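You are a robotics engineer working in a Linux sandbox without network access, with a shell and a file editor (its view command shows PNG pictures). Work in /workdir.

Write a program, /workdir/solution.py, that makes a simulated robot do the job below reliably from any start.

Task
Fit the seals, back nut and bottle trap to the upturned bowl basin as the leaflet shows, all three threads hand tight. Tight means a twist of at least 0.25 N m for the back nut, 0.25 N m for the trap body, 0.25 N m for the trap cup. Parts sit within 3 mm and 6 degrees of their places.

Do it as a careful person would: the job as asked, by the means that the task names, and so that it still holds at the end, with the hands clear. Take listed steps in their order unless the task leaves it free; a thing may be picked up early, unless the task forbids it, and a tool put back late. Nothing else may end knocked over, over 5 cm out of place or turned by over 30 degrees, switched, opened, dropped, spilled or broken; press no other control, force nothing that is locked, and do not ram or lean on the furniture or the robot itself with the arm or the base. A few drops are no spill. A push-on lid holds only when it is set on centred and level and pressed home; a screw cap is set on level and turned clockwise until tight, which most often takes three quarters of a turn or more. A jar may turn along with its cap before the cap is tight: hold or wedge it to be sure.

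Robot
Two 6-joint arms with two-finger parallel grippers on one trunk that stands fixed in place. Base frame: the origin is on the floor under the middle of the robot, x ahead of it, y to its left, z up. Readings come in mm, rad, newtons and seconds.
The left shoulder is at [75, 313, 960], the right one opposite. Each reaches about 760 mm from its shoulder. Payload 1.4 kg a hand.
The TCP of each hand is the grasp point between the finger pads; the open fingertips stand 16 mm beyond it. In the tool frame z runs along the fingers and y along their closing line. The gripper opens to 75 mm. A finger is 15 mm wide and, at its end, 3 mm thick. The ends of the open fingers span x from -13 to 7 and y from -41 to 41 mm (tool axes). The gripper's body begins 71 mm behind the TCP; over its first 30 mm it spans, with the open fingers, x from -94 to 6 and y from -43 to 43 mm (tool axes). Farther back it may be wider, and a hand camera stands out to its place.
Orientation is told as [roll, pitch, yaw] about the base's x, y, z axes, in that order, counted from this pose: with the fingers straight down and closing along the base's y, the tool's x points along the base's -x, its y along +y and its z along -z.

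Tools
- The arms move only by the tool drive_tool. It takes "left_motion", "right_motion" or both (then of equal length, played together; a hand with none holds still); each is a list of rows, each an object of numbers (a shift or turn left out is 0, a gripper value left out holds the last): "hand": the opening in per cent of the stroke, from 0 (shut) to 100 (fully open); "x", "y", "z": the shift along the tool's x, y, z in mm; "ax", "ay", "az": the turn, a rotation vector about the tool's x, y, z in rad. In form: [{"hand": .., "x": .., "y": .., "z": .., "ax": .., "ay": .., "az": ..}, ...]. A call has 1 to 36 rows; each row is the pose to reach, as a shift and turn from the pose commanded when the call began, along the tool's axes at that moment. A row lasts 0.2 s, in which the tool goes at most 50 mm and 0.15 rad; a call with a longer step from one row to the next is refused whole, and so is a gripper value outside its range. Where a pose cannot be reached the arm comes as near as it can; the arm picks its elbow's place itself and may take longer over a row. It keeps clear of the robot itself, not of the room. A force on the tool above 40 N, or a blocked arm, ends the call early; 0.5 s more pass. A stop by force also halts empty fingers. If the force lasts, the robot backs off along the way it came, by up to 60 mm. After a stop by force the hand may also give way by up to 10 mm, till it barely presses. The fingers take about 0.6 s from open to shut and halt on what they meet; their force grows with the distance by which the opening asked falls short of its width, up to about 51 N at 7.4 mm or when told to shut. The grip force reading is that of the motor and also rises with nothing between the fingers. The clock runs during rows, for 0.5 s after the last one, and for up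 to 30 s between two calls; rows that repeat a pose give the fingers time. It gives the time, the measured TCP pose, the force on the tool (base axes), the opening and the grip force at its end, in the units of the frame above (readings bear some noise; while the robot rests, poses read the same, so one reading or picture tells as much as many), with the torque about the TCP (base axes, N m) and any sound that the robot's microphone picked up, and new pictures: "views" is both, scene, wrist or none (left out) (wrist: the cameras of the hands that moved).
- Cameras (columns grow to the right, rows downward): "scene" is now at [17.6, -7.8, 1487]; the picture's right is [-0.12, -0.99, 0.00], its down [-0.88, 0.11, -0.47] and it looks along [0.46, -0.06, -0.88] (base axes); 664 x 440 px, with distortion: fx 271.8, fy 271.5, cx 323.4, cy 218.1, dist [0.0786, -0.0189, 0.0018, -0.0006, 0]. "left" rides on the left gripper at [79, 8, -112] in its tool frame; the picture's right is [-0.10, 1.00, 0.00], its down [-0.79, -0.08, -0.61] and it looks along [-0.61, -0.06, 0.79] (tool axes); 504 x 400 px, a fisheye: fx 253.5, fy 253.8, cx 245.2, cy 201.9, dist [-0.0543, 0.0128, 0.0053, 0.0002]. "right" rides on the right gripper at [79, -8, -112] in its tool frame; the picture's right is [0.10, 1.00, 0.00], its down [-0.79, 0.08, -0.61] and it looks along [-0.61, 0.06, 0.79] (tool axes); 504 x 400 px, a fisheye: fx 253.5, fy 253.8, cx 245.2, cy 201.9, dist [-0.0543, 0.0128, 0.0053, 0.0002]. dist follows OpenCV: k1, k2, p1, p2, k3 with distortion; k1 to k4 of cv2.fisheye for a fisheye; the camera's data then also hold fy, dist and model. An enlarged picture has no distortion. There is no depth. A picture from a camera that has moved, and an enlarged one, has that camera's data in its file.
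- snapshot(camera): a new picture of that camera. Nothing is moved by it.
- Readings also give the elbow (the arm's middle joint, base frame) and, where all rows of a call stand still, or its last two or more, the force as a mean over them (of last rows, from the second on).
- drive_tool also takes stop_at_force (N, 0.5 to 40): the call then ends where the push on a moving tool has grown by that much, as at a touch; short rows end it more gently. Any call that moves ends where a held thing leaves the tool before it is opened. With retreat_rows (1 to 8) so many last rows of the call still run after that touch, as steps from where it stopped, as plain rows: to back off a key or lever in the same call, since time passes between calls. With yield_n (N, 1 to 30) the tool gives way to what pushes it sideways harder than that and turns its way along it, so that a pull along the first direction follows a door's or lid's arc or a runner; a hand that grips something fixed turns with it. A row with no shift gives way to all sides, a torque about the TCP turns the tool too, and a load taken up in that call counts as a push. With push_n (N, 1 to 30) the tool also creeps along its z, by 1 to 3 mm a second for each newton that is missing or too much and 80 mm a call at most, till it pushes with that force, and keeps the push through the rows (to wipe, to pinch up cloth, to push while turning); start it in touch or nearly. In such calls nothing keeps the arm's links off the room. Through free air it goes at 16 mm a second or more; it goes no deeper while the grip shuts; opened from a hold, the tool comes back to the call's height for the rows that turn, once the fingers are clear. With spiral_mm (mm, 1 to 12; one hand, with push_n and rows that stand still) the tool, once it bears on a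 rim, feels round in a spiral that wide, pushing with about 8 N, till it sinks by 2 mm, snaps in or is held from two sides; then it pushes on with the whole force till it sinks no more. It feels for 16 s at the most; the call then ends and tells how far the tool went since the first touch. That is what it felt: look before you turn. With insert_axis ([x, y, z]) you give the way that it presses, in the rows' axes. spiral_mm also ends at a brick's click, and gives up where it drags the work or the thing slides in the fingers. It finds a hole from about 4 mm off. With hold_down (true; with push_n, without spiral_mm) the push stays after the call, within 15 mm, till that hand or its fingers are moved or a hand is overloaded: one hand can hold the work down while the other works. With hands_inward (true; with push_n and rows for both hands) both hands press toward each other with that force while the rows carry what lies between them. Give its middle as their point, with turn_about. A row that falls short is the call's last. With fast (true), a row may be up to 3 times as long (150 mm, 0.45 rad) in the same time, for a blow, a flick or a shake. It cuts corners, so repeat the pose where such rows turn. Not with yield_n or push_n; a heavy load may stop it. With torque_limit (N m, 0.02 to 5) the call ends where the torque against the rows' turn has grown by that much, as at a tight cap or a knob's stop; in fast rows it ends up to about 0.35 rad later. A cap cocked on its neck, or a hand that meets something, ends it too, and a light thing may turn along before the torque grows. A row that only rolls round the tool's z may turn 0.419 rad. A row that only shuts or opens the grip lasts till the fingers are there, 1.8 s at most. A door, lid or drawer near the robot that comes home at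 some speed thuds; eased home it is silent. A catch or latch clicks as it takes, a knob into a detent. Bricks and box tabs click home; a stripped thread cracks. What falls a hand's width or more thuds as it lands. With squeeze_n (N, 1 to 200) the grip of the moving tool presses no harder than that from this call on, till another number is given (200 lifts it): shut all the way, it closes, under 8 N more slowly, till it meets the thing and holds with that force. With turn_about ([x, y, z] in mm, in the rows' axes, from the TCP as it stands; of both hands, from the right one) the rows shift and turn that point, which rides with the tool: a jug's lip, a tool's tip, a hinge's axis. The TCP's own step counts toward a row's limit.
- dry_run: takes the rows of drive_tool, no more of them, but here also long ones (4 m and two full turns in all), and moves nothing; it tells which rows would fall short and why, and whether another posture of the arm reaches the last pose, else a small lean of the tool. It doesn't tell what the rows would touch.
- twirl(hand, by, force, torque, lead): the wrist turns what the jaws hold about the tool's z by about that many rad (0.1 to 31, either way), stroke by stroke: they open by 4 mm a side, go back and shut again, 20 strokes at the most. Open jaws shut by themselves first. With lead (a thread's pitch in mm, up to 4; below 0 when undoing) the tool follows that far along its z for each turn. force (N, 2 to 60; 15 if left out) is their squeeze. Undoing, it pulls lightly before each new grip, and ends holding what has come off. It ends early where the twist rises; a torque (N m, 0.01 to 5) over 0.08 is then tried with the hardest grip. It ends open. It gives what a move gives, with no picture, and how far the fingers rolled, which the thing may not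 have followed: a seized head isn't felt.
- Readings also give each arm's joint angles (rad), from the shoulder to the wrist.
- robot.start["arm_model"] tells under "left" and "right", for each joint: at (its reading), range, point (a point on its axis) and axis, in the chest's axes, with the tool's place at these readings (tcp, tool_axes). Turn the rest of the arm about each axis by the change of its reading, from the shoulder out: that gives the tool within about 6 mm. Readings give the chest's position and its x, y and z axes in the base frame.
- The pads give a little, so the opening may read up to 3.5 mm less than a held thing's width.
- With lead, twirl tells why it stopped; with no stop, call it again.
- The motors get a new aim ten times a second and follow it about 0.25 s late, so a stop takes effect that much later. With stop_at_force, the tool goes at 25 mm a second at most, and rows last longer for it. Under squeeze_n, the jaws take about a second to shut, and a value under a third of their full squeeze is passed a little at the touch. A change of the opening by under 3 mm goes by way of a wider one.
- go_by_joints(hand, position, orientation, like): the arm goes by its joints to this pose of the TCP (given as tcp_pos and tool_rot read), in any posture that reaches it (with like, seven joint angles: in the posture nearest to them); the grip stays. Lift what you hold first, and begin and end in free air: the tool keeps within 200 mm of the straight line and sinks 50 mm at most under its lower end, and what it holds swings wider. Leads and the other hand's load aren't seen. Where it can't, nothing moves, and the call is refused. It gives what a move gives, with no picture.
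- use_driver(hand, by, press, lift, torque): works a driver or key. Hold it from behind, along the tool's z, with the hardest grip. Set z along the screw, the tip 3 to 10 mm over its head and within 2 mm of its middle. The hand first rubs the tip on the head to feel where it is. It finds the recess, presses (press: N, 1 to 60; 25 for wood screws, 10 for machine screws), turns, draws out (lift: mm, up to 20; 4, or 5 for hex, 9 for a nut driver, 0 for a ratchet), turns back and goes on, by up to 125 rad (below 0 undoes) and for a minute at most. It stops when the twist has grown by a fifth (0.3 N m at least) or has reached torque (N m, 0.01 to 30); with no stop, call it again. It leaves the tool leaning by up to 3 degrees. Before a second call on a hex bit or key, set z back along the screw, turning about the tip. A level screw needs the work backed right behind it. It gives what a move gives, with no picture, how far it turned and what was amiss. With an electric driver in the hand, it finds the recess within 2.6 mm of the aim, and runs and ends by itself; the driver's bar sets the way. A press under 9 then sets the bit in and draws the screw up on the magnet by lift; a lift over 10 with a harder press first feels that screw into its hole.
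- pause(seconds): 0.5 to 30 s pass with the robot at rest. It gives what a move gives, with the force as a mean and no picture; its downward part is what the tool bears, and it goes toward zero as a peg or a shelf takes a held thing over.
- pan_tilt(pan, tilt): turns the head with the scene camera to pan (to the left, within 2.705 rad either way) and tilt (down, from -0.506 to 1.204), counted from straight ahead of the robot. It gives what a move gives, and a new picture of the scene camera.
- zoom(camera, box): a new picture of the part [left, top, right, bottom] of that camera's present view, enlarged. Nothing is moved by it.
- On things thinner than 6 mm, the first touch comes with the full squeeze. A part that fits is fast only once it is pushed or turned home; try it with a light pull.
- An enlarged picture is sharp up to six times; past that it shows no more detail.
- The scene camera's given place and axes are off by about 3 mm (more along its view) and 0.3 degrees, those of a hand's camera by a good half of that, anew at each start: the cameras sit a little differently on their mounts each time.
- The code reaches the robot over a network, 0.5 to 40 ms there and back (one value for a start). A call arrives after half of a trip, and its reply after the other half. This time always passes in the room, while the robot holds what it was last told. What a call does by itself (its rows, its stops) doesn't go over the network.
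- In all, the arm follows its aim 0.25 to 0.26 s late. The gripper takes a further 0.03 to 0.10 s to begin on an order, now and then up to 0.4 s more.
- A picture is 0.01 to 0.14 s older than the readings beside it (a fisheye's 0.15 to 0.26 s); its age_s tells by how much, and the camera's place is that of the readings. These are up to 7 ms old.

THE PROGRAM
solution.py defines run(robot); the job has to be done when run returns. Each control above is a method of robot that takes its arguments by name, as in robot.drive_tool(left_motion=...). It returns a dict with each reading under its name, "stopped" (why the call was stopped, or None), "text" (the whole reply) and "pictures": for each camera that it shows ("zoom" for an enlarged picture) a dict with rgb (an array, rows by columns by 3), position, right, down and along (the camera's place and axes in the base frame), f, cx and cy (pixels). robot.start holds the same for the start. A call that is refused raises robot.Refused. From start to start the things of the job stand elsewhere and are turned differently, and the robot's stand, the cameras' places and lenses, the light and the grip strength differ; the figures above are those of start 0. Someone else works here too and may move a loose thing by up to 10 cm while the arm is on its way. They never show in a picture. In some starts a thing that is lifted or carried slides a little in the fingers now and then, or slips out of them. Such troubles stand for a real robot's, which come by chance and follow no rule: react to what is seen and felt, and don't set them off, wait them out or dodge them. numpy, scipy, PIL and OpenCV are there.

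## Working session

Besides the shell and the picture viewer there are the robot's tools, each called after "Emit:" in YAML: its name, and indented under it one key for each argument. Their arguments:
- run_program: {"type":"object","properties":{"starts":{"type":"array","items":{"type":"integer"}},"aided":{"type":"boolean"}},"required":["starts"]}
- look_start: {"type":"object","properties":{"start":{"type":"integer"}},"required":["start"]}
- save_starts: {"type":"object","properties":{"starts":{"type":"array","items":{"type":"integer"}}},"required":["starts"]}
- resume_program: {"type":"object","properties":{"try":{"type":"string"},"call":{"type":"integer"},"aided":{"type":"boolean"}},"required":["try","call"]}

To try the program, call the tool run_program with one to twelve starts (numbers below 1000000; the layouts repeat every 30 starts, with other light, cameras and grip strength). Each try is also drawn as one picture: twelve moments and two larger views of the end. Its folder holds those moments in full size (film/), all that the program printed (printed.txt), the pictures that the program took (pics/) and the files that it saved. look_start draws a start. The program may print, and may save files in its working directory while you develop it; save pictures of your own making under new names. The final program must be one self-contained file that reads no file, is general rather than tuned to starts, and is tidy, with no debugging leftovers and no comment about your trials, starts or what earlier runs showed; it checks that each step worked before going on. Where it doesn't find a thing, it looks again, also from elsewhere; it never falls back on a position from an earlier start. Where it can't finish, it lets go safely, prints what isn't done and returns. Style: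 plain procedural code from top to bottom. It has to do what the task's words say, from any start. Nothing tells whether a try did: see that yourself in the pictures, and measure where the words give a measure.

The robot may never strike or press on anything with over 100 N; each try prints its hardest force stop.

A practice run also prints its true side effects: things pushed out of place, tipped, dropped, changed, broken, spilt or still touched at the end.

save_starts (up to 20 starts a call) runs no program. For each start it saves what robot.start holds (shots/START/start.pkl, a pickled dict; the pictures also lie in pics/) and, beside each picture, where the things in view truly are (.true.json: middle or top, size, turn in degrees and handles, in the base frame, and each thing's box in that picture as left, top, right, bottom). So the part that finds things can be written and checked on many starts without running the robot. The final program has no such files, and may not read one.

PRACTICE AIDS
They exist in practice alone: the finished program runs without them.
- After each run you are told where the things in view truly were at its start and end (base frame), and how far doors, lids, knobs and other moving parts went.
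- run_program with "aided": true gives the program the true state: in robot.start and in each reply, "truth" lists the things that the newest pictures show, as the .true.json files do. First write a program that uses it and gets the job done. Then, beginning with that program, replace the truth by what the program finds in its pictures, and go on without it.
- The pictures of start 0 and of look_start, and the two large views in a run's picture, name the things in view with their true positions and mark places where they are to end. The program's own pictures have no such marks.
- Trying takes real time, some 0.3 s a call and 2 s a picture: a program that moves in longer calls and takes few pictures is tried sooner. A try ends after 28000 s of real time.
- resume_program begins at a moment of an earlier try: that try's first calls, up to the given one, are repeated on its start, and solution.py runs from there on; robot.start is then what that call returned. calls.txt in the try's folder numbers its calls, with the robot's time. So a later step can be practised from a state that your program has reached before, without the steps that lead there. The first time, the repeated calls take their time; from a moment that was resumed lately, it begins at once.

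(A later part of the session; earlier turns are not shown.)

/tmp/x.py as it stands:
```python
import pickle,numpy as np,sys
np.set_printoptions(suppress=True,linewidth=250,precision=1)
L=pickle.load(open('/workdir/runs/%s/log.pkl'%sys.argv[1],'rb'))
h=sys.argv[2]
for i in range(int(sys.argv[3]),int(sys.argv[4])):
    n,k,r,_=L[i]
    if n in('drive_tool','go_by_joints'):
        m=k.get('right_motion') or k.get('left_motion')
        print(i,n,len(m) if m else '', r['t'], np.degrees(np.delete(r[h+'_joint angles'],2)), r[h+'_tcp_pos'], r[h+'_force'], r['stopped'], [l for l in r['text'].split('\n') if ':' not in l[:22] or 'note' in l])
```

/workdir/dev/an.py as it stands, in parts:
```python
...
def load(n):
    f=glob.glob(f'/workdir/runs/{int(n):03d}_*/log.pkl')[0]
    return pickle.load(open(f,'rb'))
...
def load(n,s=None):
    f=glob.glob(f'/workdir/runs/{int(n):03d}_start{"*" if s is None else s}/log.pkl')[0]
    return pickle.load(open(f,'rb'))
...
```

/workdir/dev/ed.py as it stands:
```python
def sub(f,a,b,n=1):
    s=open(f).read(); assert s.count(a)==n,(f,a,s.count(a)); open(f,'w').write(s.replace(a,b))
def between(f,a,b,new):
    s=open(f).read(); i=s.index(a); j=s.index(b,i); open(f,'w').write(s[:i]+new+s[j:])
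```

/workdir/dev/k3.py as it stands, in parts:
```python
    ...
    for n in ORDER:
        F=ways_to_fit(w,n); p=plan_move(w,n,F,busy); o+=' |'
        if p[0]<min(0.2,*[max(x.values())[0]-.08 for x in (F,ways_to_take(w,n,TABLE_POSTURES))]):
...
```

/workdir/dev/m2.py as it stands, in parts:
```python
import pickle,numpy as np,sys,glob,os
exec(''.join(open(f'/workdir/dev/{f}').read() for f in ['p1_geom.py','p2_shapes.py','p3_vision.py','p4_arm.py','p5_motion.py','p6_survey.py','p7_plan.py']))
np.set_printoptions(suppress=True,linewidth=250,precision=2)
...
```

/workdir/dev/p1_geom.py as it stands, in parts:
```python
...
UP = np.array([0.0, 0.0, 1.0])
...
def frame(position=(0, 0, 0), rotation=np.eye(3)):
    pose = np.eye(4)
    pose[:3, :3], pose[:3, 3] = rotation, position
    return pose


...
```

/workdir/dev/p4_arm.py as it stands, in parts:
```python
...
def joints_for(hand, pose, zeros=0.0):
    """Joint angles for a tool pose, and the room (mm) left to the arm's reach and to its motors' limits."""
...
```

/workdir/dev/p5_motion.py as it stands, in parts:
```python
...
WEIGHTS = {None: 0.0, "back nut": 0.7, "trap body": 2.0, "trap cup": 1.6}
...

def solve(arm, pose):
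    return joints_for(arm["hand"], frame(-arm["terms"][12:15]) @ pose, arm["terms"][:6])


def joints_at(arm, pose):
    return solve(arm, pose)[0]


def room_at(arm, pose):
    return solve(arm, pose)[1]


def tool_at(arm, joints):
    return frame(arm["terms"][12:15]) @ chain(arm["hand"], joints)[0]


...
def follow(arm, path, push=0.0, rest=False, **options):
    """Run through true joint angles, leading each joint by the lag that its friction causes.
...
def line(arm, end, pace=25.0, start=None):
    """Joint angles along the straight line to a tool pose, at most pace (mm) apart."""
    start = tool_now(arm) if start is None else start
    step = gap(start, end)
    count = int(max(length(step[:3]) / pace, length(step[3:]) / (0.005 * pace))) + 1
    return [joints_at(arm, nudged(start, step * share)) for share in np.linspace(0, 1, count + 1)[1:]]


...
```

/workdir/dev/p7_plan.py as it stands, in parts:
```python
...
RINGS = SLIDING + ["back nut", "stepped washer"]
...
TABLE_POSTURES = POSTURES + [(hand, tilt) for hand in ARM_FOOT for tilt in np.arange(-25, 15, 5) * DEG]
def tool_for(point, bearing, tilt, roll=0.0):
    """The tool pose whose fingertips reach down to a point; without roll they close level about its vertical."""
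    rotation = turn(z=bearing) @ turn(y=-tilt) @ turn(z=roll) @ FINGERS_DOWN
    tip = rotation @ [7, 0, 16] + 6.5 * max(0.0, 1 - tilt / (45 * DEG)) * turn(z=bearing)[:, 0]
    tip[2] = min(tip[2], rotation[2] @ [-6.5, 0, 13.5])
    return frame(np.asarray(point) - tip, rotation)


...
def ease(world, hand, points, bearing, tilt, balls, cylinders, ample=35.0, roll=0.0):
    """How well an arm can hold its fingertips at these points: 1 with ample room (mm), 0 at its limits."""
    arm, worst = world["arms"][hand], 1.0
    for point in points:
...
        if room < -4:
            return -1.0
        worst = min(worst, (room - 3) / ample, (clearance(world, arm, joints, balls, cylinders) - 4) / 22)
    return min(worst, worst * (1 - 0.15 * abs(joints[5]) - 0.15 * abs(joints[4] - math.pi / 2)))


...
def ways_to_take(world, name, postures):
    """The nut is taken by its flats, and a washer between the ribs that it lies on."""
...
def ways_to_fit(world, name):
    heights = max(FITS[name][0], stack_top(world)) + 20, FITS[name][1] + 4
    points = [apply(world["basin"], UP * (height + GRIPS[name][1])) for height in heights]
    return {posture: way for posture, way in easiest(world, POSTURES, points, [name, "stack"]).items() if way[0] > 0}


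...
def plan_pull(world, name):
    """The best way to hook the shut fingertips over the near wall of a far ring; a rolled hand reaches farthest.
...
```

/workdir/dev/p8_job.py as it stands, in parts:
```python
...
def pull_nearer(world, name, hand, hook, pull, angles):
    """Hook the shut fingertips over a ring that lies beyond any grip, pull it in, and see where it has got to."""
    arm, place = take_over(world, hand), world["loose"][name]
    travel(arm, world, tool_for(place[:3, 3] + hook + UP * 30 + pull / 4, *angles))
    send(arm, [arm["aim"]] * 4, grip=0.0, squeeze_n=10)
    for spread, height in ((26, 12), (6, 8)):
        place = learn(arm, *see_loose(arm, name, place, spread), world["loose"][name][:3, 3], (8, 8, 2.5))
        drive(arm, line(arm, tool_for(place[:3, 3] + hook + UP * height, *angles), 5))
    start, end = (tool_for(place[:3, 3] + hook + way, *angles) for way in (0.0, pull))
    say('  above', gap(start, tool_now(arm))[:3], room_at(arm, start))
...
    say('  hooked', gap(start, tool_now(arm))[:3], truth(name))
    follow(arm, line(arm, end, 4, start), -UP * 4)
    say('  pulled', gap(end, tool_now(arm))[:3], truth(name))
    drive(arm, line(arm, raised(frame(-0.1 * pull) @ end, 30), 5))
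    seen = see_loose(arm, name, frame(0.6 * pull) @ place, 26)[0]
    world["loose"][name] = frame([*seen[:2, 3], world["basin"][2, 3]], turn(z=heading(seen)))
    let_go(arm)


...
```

```bash
cd /workdir/runs && for s in 241 248 257 250 253 254; do echo == $s; grep -v "travel\|survey\|  stack\|fingers\|## done\| part \|above\|## pulled" 031_start$s/trace.txt | awk '/pushed/||/limit/{print;if(/## pushed/)f=1;next} f' | cut -c1-150; done
```

```text
== 241
152s c66 n15 ## pushed thick seal 750.94 T[812.0, 268.0] z0 yaw155 tilt0
152s c66 n15 ## FAILED fit thick seal pushed
167s c79 n17 take -1.00
167s c79 n17 # pull thick seal 0.03 ['left', array([-17.08, 0.73, 4.90]), array([-89.92, 3.84, -0.00])] [-2.45 58.00 90.00]
203s c86 n19   hooked [-0.10 2.40 1.53] T[812.0, 268.0] z0 yaw155 tilt0
209s c87 n19   pulled [-0.31 -0.74 -4.21] T[812.0, 268.0] z0 yaw155 tilt0
215s c91 n20 take -1.00
215s c91 n20 # pull thick seal 0.02 ['left', array([-17.09, 0.60, 4.90]), array([-89.95, 3.14, -0.00])] [-2.00 61.00 75.00]
234s c98 n22   hooked [0.74 0.26 0.85] T[812.0, 268.0] z0 yaw155 tilt0
241s c99 n22   pulled [1.63 2.40 -2.48] T[763.0, 227.0] z-9 yaw74 tilt90
244s c101 n23 ## FAILED fit thick seal it isn't where it lay
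287s c129 n27 take 0.41
287s c129 n27 take 0.41
287s c129 n27 take 0.41
cpu 92
== 248
129s c54 n13 ## pushed thick seal 747.07 T[796.0, 177.0] z0 yaw-66 tilt0
129s c54 n13 ## FAILED fit thick seal pushed
145s c69 n15 take -1.00
145s c69 n15 # pull thick seal 0.01 ['left', array([-8.43, 1.45, 4.90]), array([-59.14, 10.15, -0.00])] [-9.74 61.00 -90.00]
182s c77 n17   hooked [-0.23 1.47 0.74] T[796.0, 177.0] z0 yaw-66 tilt0
187s c78 n17   pulled [2.66 -1.36 3.05] T[745.0, 184.0] z0 yaw-72 tilt0
193s c82 n18 take -0.17
193s c82 n18 # pull thick seal 0.08 ['left', array([-8.42, 1.48, 4.90]), array([-88.64, 15.61, -0.00])] [-9.99 46.00 -75.00]
212s c89 n20   hooked [-2.98 0.99 -4.01] T[744.0, 184.0] z0 yaw-72 tilt0
218s c90 n20   pulled [3.49 -1.85 1.54] T[671.0, 198.0] z0 yaw-73 tilt1
224s c94 n21 take 0.69
cpu 42
== 257
114s c47 n11 ## pushed thick seal 756.11 T[815.0, 294.0] z0 yaw76 tilt0
114s c47 n11 ## FAILED fit thick seal pushed
129s c60 n13 take -1.00
129s c60 n13 # pull thick seal 0.03 ['left', array([-17.10, 0.08, 4.90]), array([-90.00, 0.44, -0.00])] [-0.28 58.00 90.00]
163s c67 n15   hooked [1.72 -0.47 4.16] T[817.0, 294.0] z0 yaw76 tilt0
169s c68 n15   pulled [-1.00 -1.39 -3.39] T[815.0, 293.0] z0 yaw78 tilt0
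175s c72 n16 take -1.00
175s c72 n16 # pull thick seal 0.03 ['left', array([-17.10, 0.05, 4.90]), array([-90.00, 0.28, -0.00])] [-0.18 58.00 90.00]
194s c79 n18   hooked [2.52 0.95 2.30] T[815.0, 293.0] z0 yaw78 tilt0
201s c80 n18   pulled [-1.25 -0.02 -4.53] T[788.0, 293.0] z0 yaw80 tilt0
207s c84 n19 take -0.43
207s c84 n19 # pull thick seal 0.07 ['left', array([-8.55, 0.03, 4.90]), array([-90.00, 0.35, -0.00])] [-0.22 49.00 90.00]
227s c91 n21   hooked [0.52 0.05 0.93] T[788.0, 293.0] z0 yaw80 tilt0
233s c92 n21   pulled [3.34 0.55 2.30] T[713.0, 295.0] z0 yaw93 tilt0
cpu 43
== 250
169s c68 n17 ## pushed back nut 744.64 T[772.0, 70.0] z0 yaw123 tilt0
169s c68 n17 ## FAILED fit thick seal pushed
184s c82 n19 take -0.63
184s c82 n19 # pull back nut 0.07 ['left', array([-8.38, 2.75, 7.50]), array([-85.50, 28.11, -0.00])] [-18.20 52.00 90.00]
223s c89 n21   FAR [-4.57 2.05 -14.29] [0.03 2.67 -5.04 5.77 -0.18 0.85]
228s c92 n21 STOP stopped in row 8 (left hand): the force on the tool passed its limit at 40 N (the readings are from after the stop); the commanded p
229s c93 n21 ## FAILED fit thick seal stopped in row 8 (left hand): the force on the tool passed its limit at 40 N (the readings are from after the st
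245s c106 n23 take -0.30
245s c106 n23 # pull back nut 0.07 ['left', array([-8.39, 2.73, 7.50]), array([-85.57, 27.90, -0.00])] [-18.06 52.00 -90.00]
287s c114 n25   hooked [0.48 1.03 0.00] T[770.0, 72.0] z0 yaw124 tilt0
293s c115 n25   pulled [6.04 -0.70 6.07] T[709.0, 87.0] z0 yaw115 tilt0
299s c119 n26 take 0.67
299s c119 n26 take 0.67
cpu 74
== 253
110s c45 n11 ## pushed back nut 751.72 T[807.0, 223.0] z0 yaw-50 tilt0
110s c45 n11 ## FAILED fit thick seal pushed
126s c59 n13 take -1.00
126s c59 n13 # pull back nut 0.02 ['left', array([-17.55, 1.83, 7.50]), array([-89.52, 9.31, -0.00])] [-5.94 61.00 -60.00]
162s c67 n15   hooked [0.32 1.33 0.71] T[809.0, 224.0] z0 yaw-50 tilt0
168s c68 n15   pulled [4.27 0.87 3.96] T[725.0, 235.0] z0 yaw-49 tilt0
174s c72 n16 take 0.08
174s c72 n16 take 0.08
cpu 39
== 254
174s c74 n18 ## pushed back nut 761.34 T[820.0, 220.0] z0 yaw19 tilt0
174s c74 n18 ## FAILED fit thick seal pushed
190s c90 n20 take -1.00
190s c90 n20 # pull back nut 0.02 ['left', array([-13.17, 1.24, 7.50]), array([-89.60, 8.46, -0.00])] [-5.40 61.00 90.00]
231s c98 n22   hooked [0.74 0.24 1.50] T[821.0, 220.0] z0 yaw19 tilt0
237s c99 n22   pulled [-0.23 0.32 -4.21] T[820.0, 221.0] z0 yaw19 tilt0
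244s c103 n23 take -1.00
244s c103 n23 # pull back nut 0.03 ['left', array([-13.18, 1.17, 7.50]), array([-89.65, 7.93, -0.00])] [-5.05 61.00 90.00]
263s c110 n25   hooked [1.14 0.65 0.79] T[821.0, 221.0] z0 yaw19 tilt0
270s c111 n25   pulled [-0.81 -0.51 -3.95] T[816.0, 222.0] z0 yaw21 tilt0
276s c115 n26 take -1.00
276s c115 n26 # pull back nut 0.04 ['left', array([-8.79, 0.78, 7.50]), array([-89.65, 7.93, -0.00])] [-5.05 61.00 90.00]
296s c122 n28   hooked [-1.17 1.47 -2.36] T[817.0, 222.0] z0 yaw21 tilt0
302s c123 n28   pulled [3.16 -0.74 3.84] T[744.0, 229.0] z0 yaw33 tilt0
cpu 58
```

```bash
cd /workdir/dev && python3 /tmp/x.py 031_start250 left 56 70 | cut -c1-130; python3 /tmp/x.py 031_start250 left 84 96 | cut -c1-130;  python3 /tmp/x.py 031_start250 left 108 116 | cut -c1-130; echo;  python3 /tmp/x.py 031_start254 left 116 124 | cut -c1-130; grep -n "FAR\|STOP\|far" ../runs/031*/trace.txt | cut -c1-200; python3 - <<'E'
import pickle
L=pickle.load(open('/workdir/runs/031_start250/log.pkl','rb'))
print(L[92][2]['text'][-900:])
E
```

```text
56 drive_tool 4 143.1 [ 24.3  66.5  86.2 -39.6  93.1 -72.4] [665.4, 82.6, 769.7] [-3.5, 1.7, 1.7] None ["left joints allow a turn 
57 drive_tool 19 147.5 [ 23.8  74.   68.3 -28.8  91.9 -72.7] [705.7, 66.6, 768.4] [-10.7, 3.2, 5.9] None ["left joints allow a tur
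58 drive_tool 13 150.6 [ 24.3  61.7  88.8 -37.5  92.6 -72.5] [663.5, 82.2, 796.1] [3.9, -0.9, -2.3] None ["left joints allow a tur
60 drive_tool 18 155.3 [ 23.7  64.3  78.7 -30.1  92.7 -72.6] [691.1, 77.6, 809.8] [-3.4, 1.8, 2.2] None ["left joints allow a turn
61 drive_tool 4 156.7 [ 23.7  64.3  78.7 -30.1  92.7 -72.6] [691.2, 77.6, 809.9] [-3.4, 1.3, 0.6] None ["left joints allow a turn 
63 drive_tool 13 160.4 [ 23.6  71.2  75.  -33.5  92.8 -72.6] [694.4, 77.8, 770.2] [-1.1, 0.8, 1.8] None ["left joints allow a turn
64 drive_tool 3 161.5 [ 23.6  71.2  75.  -33.4  92.8 -72.6] [694.4, 77.4, 770.5] [-1.6, 0.2, 1.1] None ["left joints allow a turn 
65 drive_tool 4 162.8 [ 23.6  71.2  74.9 -33.5  92.8 -72.6] [695.0, 77.4, 771.5] [-4.5, 1.8, 2.3] None ["left joints allow a turn 
66 drive_tool 14 166.2 [ 23.5  77.8  59.6 -23.9  91.9 -72.6] [722.6, 64.1, 768.4] [-12.0, 3.6, 4.8] None ["left joints allow a tur
67 drive_tool 12 169.1 [ 23.5  67.1  76.6 -30.8  92.6 -72.8] [694.9, 77.9, 795.6] [3.0, -1.7, -2.6] None ["left joints allow a tur
69 go_by_joints  170.4 [ 23.5  67.1  76.7 -30.9  92.6 -72.8] [694.7, 78.1, 795.1] [0.2, -0.4, -1.2] None []
84 drive_tool 10 211.1 [13.1 72.7 56.5 -8.3 83.4 86.5] [727.1, 80.3, 807.6] [-1.6, -0.3, 0.3] None ["left joints allow a turn abou
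85 drive_tool 4 216.8 [13.1 72.7 56.5 -8.6 83.4 86.5] [727.5, 80.4, 808.9] [-2.1, -0.7, 0.3] None ["left joints allow a turn about
87 drive_tool 11 220.2 [12.5 82.6 40.7 -3.  83.7 86.5] [749.7, 83.2, 789.1] [4.6, -1.1, 0.0] None ["left joints allow a turn about
89 drive_tool 7 222.9 [12.9 85.4 35.7 -3.8 83.7 87.2] [758.9, 76.8, 796.0] [-37.9, 9.5, 8.6] None ["left joints allow a turn about
90 go_by_joints  223.6 [12.8 87.8 35.6 -1.8 83.7 87.2] [748.1, 79.9, 759.9] [12.5, -2.6, -5.4] stopped (left hand): the force on t
91 drive_tool 7 225.6 [12.8 86.  35.8 -1.2 83.7 86.9] [752.2, 79.3, 778.6] [-8.7, 2.3, 2.4] None ["left joints allow a turn about 
92 drive_tool 8 228.2 [12.8 88.7 33.3 -1.5 83.6 87. ] [752.6, 78.6, 767.0] [12.0, -3.5, -2.1] stopped in row 8 (left hand): the fo
93 go_by_joints  229.0 [12.8 87.5 34.8 -4.  83.6 87. ] [756.3, 78.0, 778.4] [-8.3, 1.7, 2.6] None []
94 go_by_joints  229.7 [12.8 87.  35.1 -4.4 83.6 87. ] [757.5, 78.2, 782.4] [-13.1, 3.2, 3.6] None []
95 drive_tool 2 230.6 [12.8 88.  33.9 -4.3 83.5 87. ] [757.9, 77.2, 779.5] [9.7, -2.5, -2.3] None ["left joints allow a turn about
108 drive_tool 16 272.5 [ 23.7  71.5  58.6  -9.2  92.5 -87.3] [721.4, 65.7, 808.0] [-1.2, 1.1, 1.7] None ["left joints allow a tur
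109 drive_tool 4 278.2 [ 23.6  71.5  58.5  -9.6  92.5 -87.3] [722.7, 65.9, 809.4] [0.1, -0.1, 0.1] None ["left joints allow a turn
111 drive_tool 11 281.6 [ 22.7  81.5  42.7  -3.6  91.6 -87.2] [745.0, 66.3, 787.5] [-9.9, 3.5, 1.8] None ["left joints allow a tur
113 drive_tool 6 283.8 [ 23.   84.4  37.1  -1.5  92.  -87.1] [750.1, 61.6, 787.0] [-3.6, 0.6, 1.8] None ["left joints allow a turn
114 drive_tool 12 286.8 [ 23.1  86.7  34.9  -0.6  91.9 -86.9] [748.0, 60.3, 772.8] [-3.3, 2.3, 6.5] None ["left joints allow a tur
115 drive_tool 29 293.1 [ 23.9  64.2  84.5 -29.5  92.4 -86.3] [668.3, 86.5, 777.9] [7.4, -2.8, 0.0] None ["left joints allow a tur

116 drive_tool 23 281.8 [  0.7  77.2  57.3 -19.3  85.2  88.9] [766.8, 233.1, 788.8] [-4.6, 0.0, 2.0] None ["left joints allow a tu
117 drive_tool 4 287.8 [  0.8  77.2  57.2 -19.3  85.1  88.9] [767.0, 232.7, 789.3] [-3.1, 1.3, 1.2] None ["left joints allow a tur
119 drive_tool 10 291.0 [  1.1  87.7  38.8 -11.9  85.5  88.9] [789.4, 228.8, 773.4] [-11.8, 0.7, 3.8] None ["left joints allow a t
121 drive_tool 6 293.1 [ 1.1 90.4 33.7 -9.2 85.7 88.9] [793.6, 229.4, 770.7] [-11.7, 0.8, 2.8] None ["left joints allow a turn abo
122 drive_tool 9 295.5 [ 1.1 92.5 31.5 -8.3 85.8 88.8] [792.3, 229.8, 758.3] [-11.9, 0.1, 8.1] None ["left joints allow a turn abo
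123 drive_tool 29 301.8 [  0.3  69.6  83.1 -38.2  85.1  87.9] [706.8, 238.6, 762.6] [7.2, -1.1, -0.9] None ["left joints allow a t
../runs/031_start250/trace.txt:44:223s c89 n21   FAR [-4.57 2.05 -14.29] [0.03 2.67 -5.04 5.77 -0.18 0.85]
../runs/031_start250/trace.txt:46:228s c92 n21 STOP stopped in row 8 (left hand): the force on the tool passed its limit at 40 N (the readings are from after the stop); the commanded pose is now the m
: [0.03, 0.1, -0.03]
left_gripper_width: 0.0
left_finger_force: 0.1
left_joint angles: [0.223, 1.548, 0.0, 0.581, -0.026, 1.459, 1.518]
left_elbow: [334.6, 239.7, 966.0]
right_tcp_pos: [237.6, -488.0, 1015.2]
right_tool_rot: [0.028, 0.045, -0.56]
right_force: [0.7, 0.0, -0.3]
right_mean force: [0.21, -0.28, 0.1]
right_ft_torque: [0.02, 0.01, 0.0]
right_gripper_width: 75.1
right_finger_force: 0.1
right_joint angles: [-0.787, 0.164, 0.0, 1.517, 1.51, 1.553, -0.227]
right_elbow: [107.2, -344.8, 1218.8]
left joints allow a turn about the tool's z of: [0.698, -0.524]
chest position: [-0.2, 0.1, 959.9]
chest axes: [[1.0, 0.0, 0.0001], [0.0, 1.0, 0.0], [-0.0001, 0.0, 1.0]]
head pan, tilt: [0.098, 1.0]
stops so far: 2, the hardest at 40 N
stopped in row 8 (left hand): the force on the tool passed its limit at 40 N (the readings are from after the stop); the commanded pose is now the measured one
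```

```bash
cd /workdir/dev && cat > /tmp/e.py <<'E'
import sys; sys.path.insert(0,'/workdir/dev')
from ed import *
between('p5_motion.py','def solve(arm, pose):','def tool_at(','''def joints_at(arm, pose):
    return joints_for(arm["hand"], frame(-arm["terms"][12:15]) @ pose)[0]


def room_at(arm, pose):
    """The room (mm) left at a tool pose; an arm shakes near full stretch, be it true or only read so."""
    as_read = joints_for(arm["hand"], frame(-arm["terms"][12:15]) @ pose, arm["terms"][:6])[1]
    return min(as_read, joints_for(arm["hand"], pose)[1])


''')
sub('p7_plan.py','''    for point in points:
        joints, room = solve(arm, tool_for(point, bearing, tilt, roll))
        if room < -4:
            return -1.0
''','''    for pose in (tool_for(point, bearing, tilt, roll) for point in points):
        room = room_at(arm, pose)
        if room < -4:
            return -1.0
        joints = joints_at(arm, pose)
''')
f='p8_job.py'
sub(f,'''    follow(arm, line(arm, start, 2), -UP * 4)''','''    push = -UP * (1.0 + 4 * WEIGHTS.get(name, 0.2))
    follow(arm, line(arm, start, 2), push)''')
sub(f,'-UP * 4)','push)')
sub('k3.py',"            F=ways_to_fit(w,n)" if 0 else "        F=ways_to_fit(w,n);","        if n in RINGS and max(ways_to_take(w,n,TABLE_POSTURES).values())[0]<0.05:\n            q=plan_pull(w,n); o+=' PULL%.2f'%q[0]; w['loose'][n]=frame(.7*q[3])@w['loose'][n]\n        F=ways_to_fit(w,n);")
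E
python3 /tmp/e.py; (python3 k3.py $(seq 0 14) > /tmp/k3a.txt &  python3 k3.py $(seq 15 29) > /tmp/k3b.txt; wait); cat /tmp/k3a.txt /tmp/k3b.txt
```

```text
Still running in the background as job /tmp/bash_jobs.1000/577984002d9d (pid 8778).
```

```bash
cd /workdir/dev; ls -la; cat /tmp/bash_jobs.1000/577984002d9d/rc; cat /tmp/bash_jobs.1000/577984002d9d/stdout | tail -50; cat /tmp/bash_jobs.1000/577984002d9d/stderr | tail; echo ----; cat /tmp/k3a.txt /tmp/k3b.txt
```

```text
total 648
drwxr-xr-x 5 agent agent   4096 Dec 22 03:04 .
drwxr-xr-x 8 agent agent   4096 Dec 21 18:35 ..
-rw-r--r-- 1 agent agent   1084 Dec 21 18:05 an.py
-rw-r--r-- 1 agent agent   1539 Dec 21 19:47 b1.py
-rw-r--r-- 1 agent agent    612 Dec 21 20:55 b2.py
drwxr-xr-x 2 agent agent   4096 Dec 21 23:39 bak18
drwxr-xr-x 2 agent agent   4096 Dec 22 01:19 bak19
drwxr-xr-x 2 agent agent   4096 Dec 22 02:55 bak20
-rw-r--r-- 1 agent agent   2092 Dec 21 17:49 base0.py
-rw-r--r-- 1 agent agent   1342 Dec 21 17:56 base1.py
-rwxr-xr-x 1 agent agent    176 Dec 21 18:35 build.sh
-rw-r--r-- 1 agent agent   7849 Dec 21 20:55 bundle.py
-rw-r--r-- 1 agent agent    816 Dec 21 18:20 cal1.py
-rw-r--r-- 1 agent agent   2361 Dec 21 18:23 cal2.py
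-rw-r--r-- 1 agent agent   2818 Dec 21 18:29 cal3.py
-rw-r--r-- 1 agent agent 102321 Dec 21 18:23 cal_0.pkl
-rw-r--r-- 1 agent agent 102321 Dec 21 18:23 cal_18.pkl
-rw-r--r-- 1 agent agent   5091 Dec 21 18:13 dims.py
-rw-r--r-- 1 agent agent    747 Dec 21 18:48 e1.py
-rw-r--r-- 1 agent agent    465 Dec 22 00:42 e10.py
-rw-r--r-- 1 agent agent    103 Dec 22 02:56 e11.py
-rw-r--r-- 1 agent agent   2170 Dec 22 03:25 e12.py
-rw-r--r-- 1 agent agent    996 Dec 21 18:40 e2.py
-rw-r--r-- 1 agent agent   1545 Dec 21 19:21 e3.py
-rw-r--r-- 1 agent agent    809 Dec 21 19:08 e4.py
-rw-r--r-- 1 agent agent   1209 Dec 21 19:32 e5.py
-rw-r--r-- 1 agent agent   1615 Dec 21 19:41 e6.py
-rw-r--r-- 1 agent agent   3538 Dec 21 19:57 e7.py
-rw-r--r-- 1 agent agent    674 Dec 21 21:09 e8.py
-rw-r--r-- 1 agent agent   1082 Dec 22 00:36 e9.py
-rw-r--r-- 1 agent agent    226 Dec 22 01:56 ed.py
-rw-r--r-- 1 agent agent   1244 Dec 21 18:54 ex.py
-rw-r--r-- 1 agent agent    874 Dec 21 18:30 k1.py
-rw-r--r-- 1 agent agent    631 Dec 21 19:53 k2.py
-rw-r--r-- 1 agent agent   2242 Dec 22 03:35 k3.py
-rw-r--r-- 1 agent agent    660 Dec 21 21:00 k4.py
-rw-r--r-- 1 agent agent   1651 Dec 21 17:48 kin.py
-rw-r--r-- 1 agent agent    861 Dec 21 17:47 kin0.py
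-rw-r--r-- 1 agent agent    801 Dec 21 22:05 lib.py
-rw-r--r-- 1 agent agent   1244 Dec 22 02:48 m1.py
-rw-r--r-- 1 agent agent   1625 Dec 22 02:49 m2.py
-rw-r--r-- 1 agent agent   1827 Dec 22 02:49 m3.py
-rw-r--r-- 1 agent agent    599 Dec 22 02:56 m4.py
-rw-r--r-- 1 agent agent   4849 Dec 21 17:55 meas.py
-rw-r--r-- 1 agent agent    797 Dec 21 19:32 mkstate.py
-rw-r--r-- 1 agent agent    710 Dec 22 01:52 mv.py
-rw-r--r-- 1 agent agent    334 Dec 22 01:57 ok.py
-rw-r--r-- 1 agent agent   6767 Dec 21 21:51 old7.txt
-rw-r--r-- 1 agent agent  10758 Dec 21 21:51 old8.txt
-rw-r--r-- 1 agent agent   2038 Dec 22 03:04 p1_geom.py
-rw-r--r-- 1 agent agent   6072 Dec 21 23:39 p2_shapes.py
-rw-r--r-- 1 agent agent  13029 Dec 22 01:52 p3_vision.py
-rw-r--r-- 1 agent agent   2740 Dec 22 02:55 p4_arm.py
-rw-r--r-- 1 agent agent  11322 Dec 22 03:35 p5_motion.py
-rw-r--r-- 1 agent agent   9677 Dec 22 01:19 p6_survey.py
-rw-r--r-- 1 agent agent  11185 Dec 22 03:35 p7_plan.py
-rw-r--r-- 1 agent agent  27493 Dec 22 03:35 p8_job.py
-rw-r--r-- 1 agent agent    220 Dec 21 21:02 q1.py
-rw-r--r-- 1 agent agent   1677 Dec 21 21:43 q2.py
-rw-r--r-- 1 agent agent    353 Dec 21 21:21 q3.py
-rw-r--r-- 1 agent agent    518 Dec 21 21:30 q4.py
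-rw-r--r-- 1 agent agent    486 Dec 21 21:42 q5.py
-rw-r--r-- 1 agent agent   1191 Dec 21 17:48 reach.py
-rw-r--r-- 1 agent agent   2010 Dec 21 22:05 rec.py
-rw-r--r-- 1 agent agent    356 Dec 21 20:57 s1.py
-rw-r--r-- 1 agent agent   1248 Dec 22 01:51 sm.py
-rw-r--r-- 1 agent agent   8637 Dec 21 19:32 st.py
-rw-r--r-- 1 agent agent   4163 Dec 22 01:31 stub.py
-rw-r--r-- 1 agent agent    442 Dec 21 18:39 t1.py
-rw-r--r-- 1 agent agent    966 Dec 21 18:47 t2.py
-rw-r--r-- 1 agent agent    902 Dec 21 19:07 t3.py
-rw-r--r-- 1 agent agent   1250 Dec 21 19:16 t4.py
-rw-r--r-- 1 agent agent    738 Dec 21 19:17 t5.py
-rw-r--r-- 1 agent agent    534 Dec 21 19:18 t6.py
-rw-r--r-- 1 agent agent   1678 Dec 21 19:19 t7.py
-rw-r--r-- 1 agent agent   1110 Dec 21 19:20 t8.py
-rw-r--r-- 1 agent agent   6841 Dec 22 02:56 terms.pkl
-rw-r--r-- 1 agent agent   1536 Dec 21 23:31 tj.py
-rw-r--r-- 1 agent agent   1508 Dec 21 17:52 vis0.py
-rw-r--r-- 1 agent agent   1237 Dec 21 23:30 vn.py
-rw-r--r-- 1 agent agent   2222 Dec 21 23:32 w1.py
-rw-r--r-- 1 agent agent   1879 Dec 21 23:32 w2.py
-rw-r--r-- 1 agent agent    880 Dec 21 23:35 w3.py
-rw-r--r-- 1 agent agent   1095 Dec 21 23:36 w4.py
-rw-r--r-- 1 agent agent    489 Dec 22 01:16 w5.py
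-rw-r--r-- 1 agent agent    796 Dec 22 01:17 w6.py
-rw-r--r-- 1 agent agent    865 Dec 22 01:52 w7.py
-rw-r--r-- 1 agent agent    628 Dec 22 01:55 w8.py
----
 0 b0,0 535, -50 |l35 0.6 |l35 0.8 |l35 0.8 [r55,120] |l35 0.8 |r30 1.0 [r45,90] |r35 1.0 |r35 1.0 |r35 0.9 [r50,90] 41
 1 b0,0 535,-150 |l48 0.6 |l50 0.8 |r30 0.9 [r30,120] |r40 0.9 |r30 1.0 [r45,120] |r38 0.9 |r30 1.0 |r30 1.0 [r35,90] 40
 2 b80,0 535,-200 |Rl30:1.0>r30 0.6 |r40 0.8 |r38 0.7 [r25,120] |r30 1.0 |r30 1.0 [r40,120] |r30 1.0 |r30 1.0 |r60 0.5 [r50,120] 66
 3 b0,0 535,-100 |l40 0.6 |l42 0.8 |l40 0.5 [r45,120] |r42 0.9 |r30 1.0 [r40,90] |r32 1.0 |r30 0.8 |r32 1.0 [r45,90] 41
 4 b0,0 535,-100 |l48 0.6 |l48 0.7 |l45 0.4 [r45,120] |r48 0.7 |r30 1.0 [r35,90] |r30 0.8 |r48 0.8 |r32 1.0 [r40,90] 39
 5 b0,0 535,-100 |l45 0.6 |l45 0.7 |l48 0.5 [r50,120] |r52 0.8 |r30 1.0 [r45,90] |r32 0.8 |r38 1.0 |r35 1.0 [r45,90] 38
 6 b80,0 585,-150 |Rl35:0.6>r30 0.6 |r42 0.8 |Rl30:1.0>r30 0.9 [r35,60] |r30 0.9 |r30 0.8 [r45,90] |r35 0.8 |r32 0.8 |r40 0.9 [r50,90] 68
 7 b0,0 535, -50 |l35 0.6 |l35 0.8 |l35 0.8 [r55,120] |l35 0.8 |r30 1.0 [r45,90] |r35 1.0 |r40 1.0 |r35 0.9 [r50,90] 43
 8 b40,0 585,-100 PULL0.08 |l50 0.4 |l50 0.7 |l50 0.5 [r35,60] |l52 0.7 |r35 1.0 [r55,90] |r40 1.0 |r50 0.8 |r40 0.9 [r60,90] 34
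 9 b80,0 535,-200 |r30 0.6 |r40 0.8 |Rl40:0.6>r30 0.9 [r25,120] |r30 0.9 |r30 1.0 [r40,120] |r30 1.0 |r30 1.0 |r30 1.0 [r50,120] 46
10 b0,0 535,-150 |l48 0.6 |r30 0.8 |l50 0.6 [r45,120] |r30 1.0 |r30 1.0 [r35,90] |r35 1.0 |r30 1.0 |r38 0.9 [r40,90] 40
11 b80,0 535,-200 |Rl30:1.0>r30 0.6 |r30 0.8 |Rl40:0.6>r30 1.0 [r25,120] |r30 0.9 |r30 1.0 [r40,120] |r30 1.0 |r30 1.0 |r30 1.0 [r50,120] 65
15 b0,0 535, -50 |l38 0.6 |l35 0.8 |l38 0.8 [l48,60] |l38 0.8 |r30 0.9 [r45,90] |r35 0.8 |r32 0.8 |r38 1.0 [r50,90] 40
16 b0,0 535,-100 |l42 0.6 |l42 0.8 |l45 0.1 [r45,120] |l45 0.8 |r30 1.0 [r35,90] |r30 0.9 |l50 1.0 |r30 0.8 [r40,90] 41
17 b0,0 535, -50 PULL0.08 |l42 0.6 |l35 0.8 |l35 0.8 [r55,120] |l35 0.8 |r30 1.0 [r45,90] |r35 1.0 |r38 1.0 |r35 0.9 [r50,90] 38
18 b0,0 535,   0 |l30 0.6 |l30 0.8 |l30 0.9 [l38,60] |l30 0.8 |l40 0.9 [l52,90] |l45 0.9 |l38 0.9 |r40 0.9 [r55,90] 43
19 b40,0 535,-150 |l48 0.4 |l50 0.7 |r30 0.9 [r45,120] |r42 0.9 |r30 1.0 [r35,90] |r40 1.0 |r30 1.0 |r35 0.8 [r40,90] 36
20 b0,0 535, -50 |l40 0.6 |l35 0.8 |l35 0.8 [r55,120] |l35 0.8 |r30 1.0 [r45,90] |r35 1.0 |r32 0.9 |r35 0.9 [r50,90] 40
21 b0,0 535,-100 |l42 0.6 |l42 0.8 |r30 0.9 [r45,120] |l42 0.8 |r30 1.0 [r35,90] |r30 0.9 |r38 1.0 |r30 0.8 [r40,90] 44
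22 b0,0 535, -50 |l35 0.6 |l35 0.8 |l35 0.8 [r55,120] |l35 0.8 |r30 1.0 [r45,90] |r35 1.0 |r32 1.0 |r35 0.9 [r50,90] 44
23 b0,0 535,-100 |l40 0.6 |l42 0.8 |l42 0.9 [r45,120] |r32 1.0 |r30 1.0 [r35,90] |r30 0.9 |r30 1.0 |r30 0.8 [r40,90] 43
24 b0,0 535,-100 |l42 0.6 |l42 0.8 |l42 0.8 [r45,120] |r40 0.8 |r30 1.0 [r35,90] |r40 0.9 |r30 1.0 |r30 0.8 [r40,90] 40
25 b80,0 535,-200 |r30 0.6 |r35 0.8 |Rl42:0.7>r30 0.9 [r25,120] |r30 1.0 |r30 0.9 [r40,120] |r30 1.0 |r30 1.0 |r30 1.0 [r50,120] 48
26 b0,0 535,-100 |l40 0.6 |l42 0.8 |r30 1.0 [r50,120] |r42 0.8 |r30 1.0 [r40,90] |r32 0.9 |r32 1.0 |r35 1.0 [r45,90] 42
27 b0,0 535, -50 |l35 0.6 |l35 0.8 |l35 0.8 [l48,60] |l35 0.8 |r32 1.0 [r50,90] |r38 1.0 |r35 1.0 |r38 0.8 [r50,90] 39
28 b0,0 585,   0 |l40 0.6 |l38 0.8 |l40 0.8 [l48,60] |l40 0.8 |r42 0.8 [r50,60] |r48 0.9 |l45 0.9 |r50 0.9 [r55,60] 35cat: /tmp/bash_jobs.1000/577984002d9d/rc: No such file or directory
```

```bash
cd /workdir/dev; wc -l p[0-9]_*.py rec.py; cat build.sh; cat p1_geom.py
```

```text
   81 p1_geom.py
   96 p2_shapes.py
  235 p3_vision.py
   50 p4_arm.py
  225 p5_motion.py
  195 p6_survey.py
  195 p7_plan.py
  526 p8_job.py
   40 rec.py
 1643 total
#!/bin/bash
# build.sh exp.py : parts + recorder + experiment
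cd /workdir/dev; cat p[0-9]_*.py rec.py "$@" > ../solution.py; python3 -m py_compile ../solution.py && echo built
"""Fit the seals, back nut and bottle trap to the waste of an upturned basin.

Lengths are in mm and angles in rad. A pose is a 4x4 matrix; the origin of a part is the
middle of its underside as it is fitted, and its z runs up its axis.
"""
import contextlib
import itertools
import math

import cv2
import numpy as np
from scipy.spatial.transform import Rotation

DEG = math.pi / 180
UP = np.array([0.0, 0.0, 1.0])


# ---------------------------------------------------------------- poses

def turn(x=0.0, y=0.0, z=0.0):
    return cv2.Rodrigues(np.array([x, y, z], float))[0]


def turn_vector(rotation):
    return cv2.Rodrigues(rotation)[0].ravel()


def frame(position=(0, 0, 0), rotation=np.eye(3)):
    pose = np.eye(4)
    pose[:3, :3], pose[:3, 3] = rotation, position
    return pose


def inverse(pose):
    return frame(-pose[:3, :3].T @ pose[:3, 3], pose[:3, :3].T)


def apply(pose, points):
    return np.asarray(points, float) @ pose[:3, :3].T + pose[:3, 3]


def nudged(pose, step):
    """The pose shifted by step[:3] and turned about its own origin by step[3:], in base axes."""
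    return frame(pose[:3, 3] + step[:3], turn(*step[3:]) @ pose[:3, :3])


def raised(pose, height):
    return frame((0, 0, height)) @ pose


def spun(pose, point, angle):
    """The pose turned about the vertical through a point."""
    return frame(point, turn(z=angle)) @ frame(-point) @ pose


def gap(start, end):
    """The step that nudges start to end."""
    return np.concatenate([end[:3, 3] - start[:3, 3], turn_vector(end[:3, :3] @ start[:3, :3].T)])


def length(vectors):
    return np.sqrt(np.einsum("...i,...i", vectors, vectors))


def unit(vectors):
    return vectors / (length(vectors)[..., None] + 1e-9)


def lean(pose):
    return math.acos(min(1.0, max(-1.0, pose[2, 2])))


def heading(pose):
    """The bearing of a pose about the vertical, taken from its y axis."""
    return math.atan2(-pose[0, 1], pose[1, 1])


def wrapped(angle, period=2 * math.pi):
    return (angle + period / 2) % period - period / 2
```

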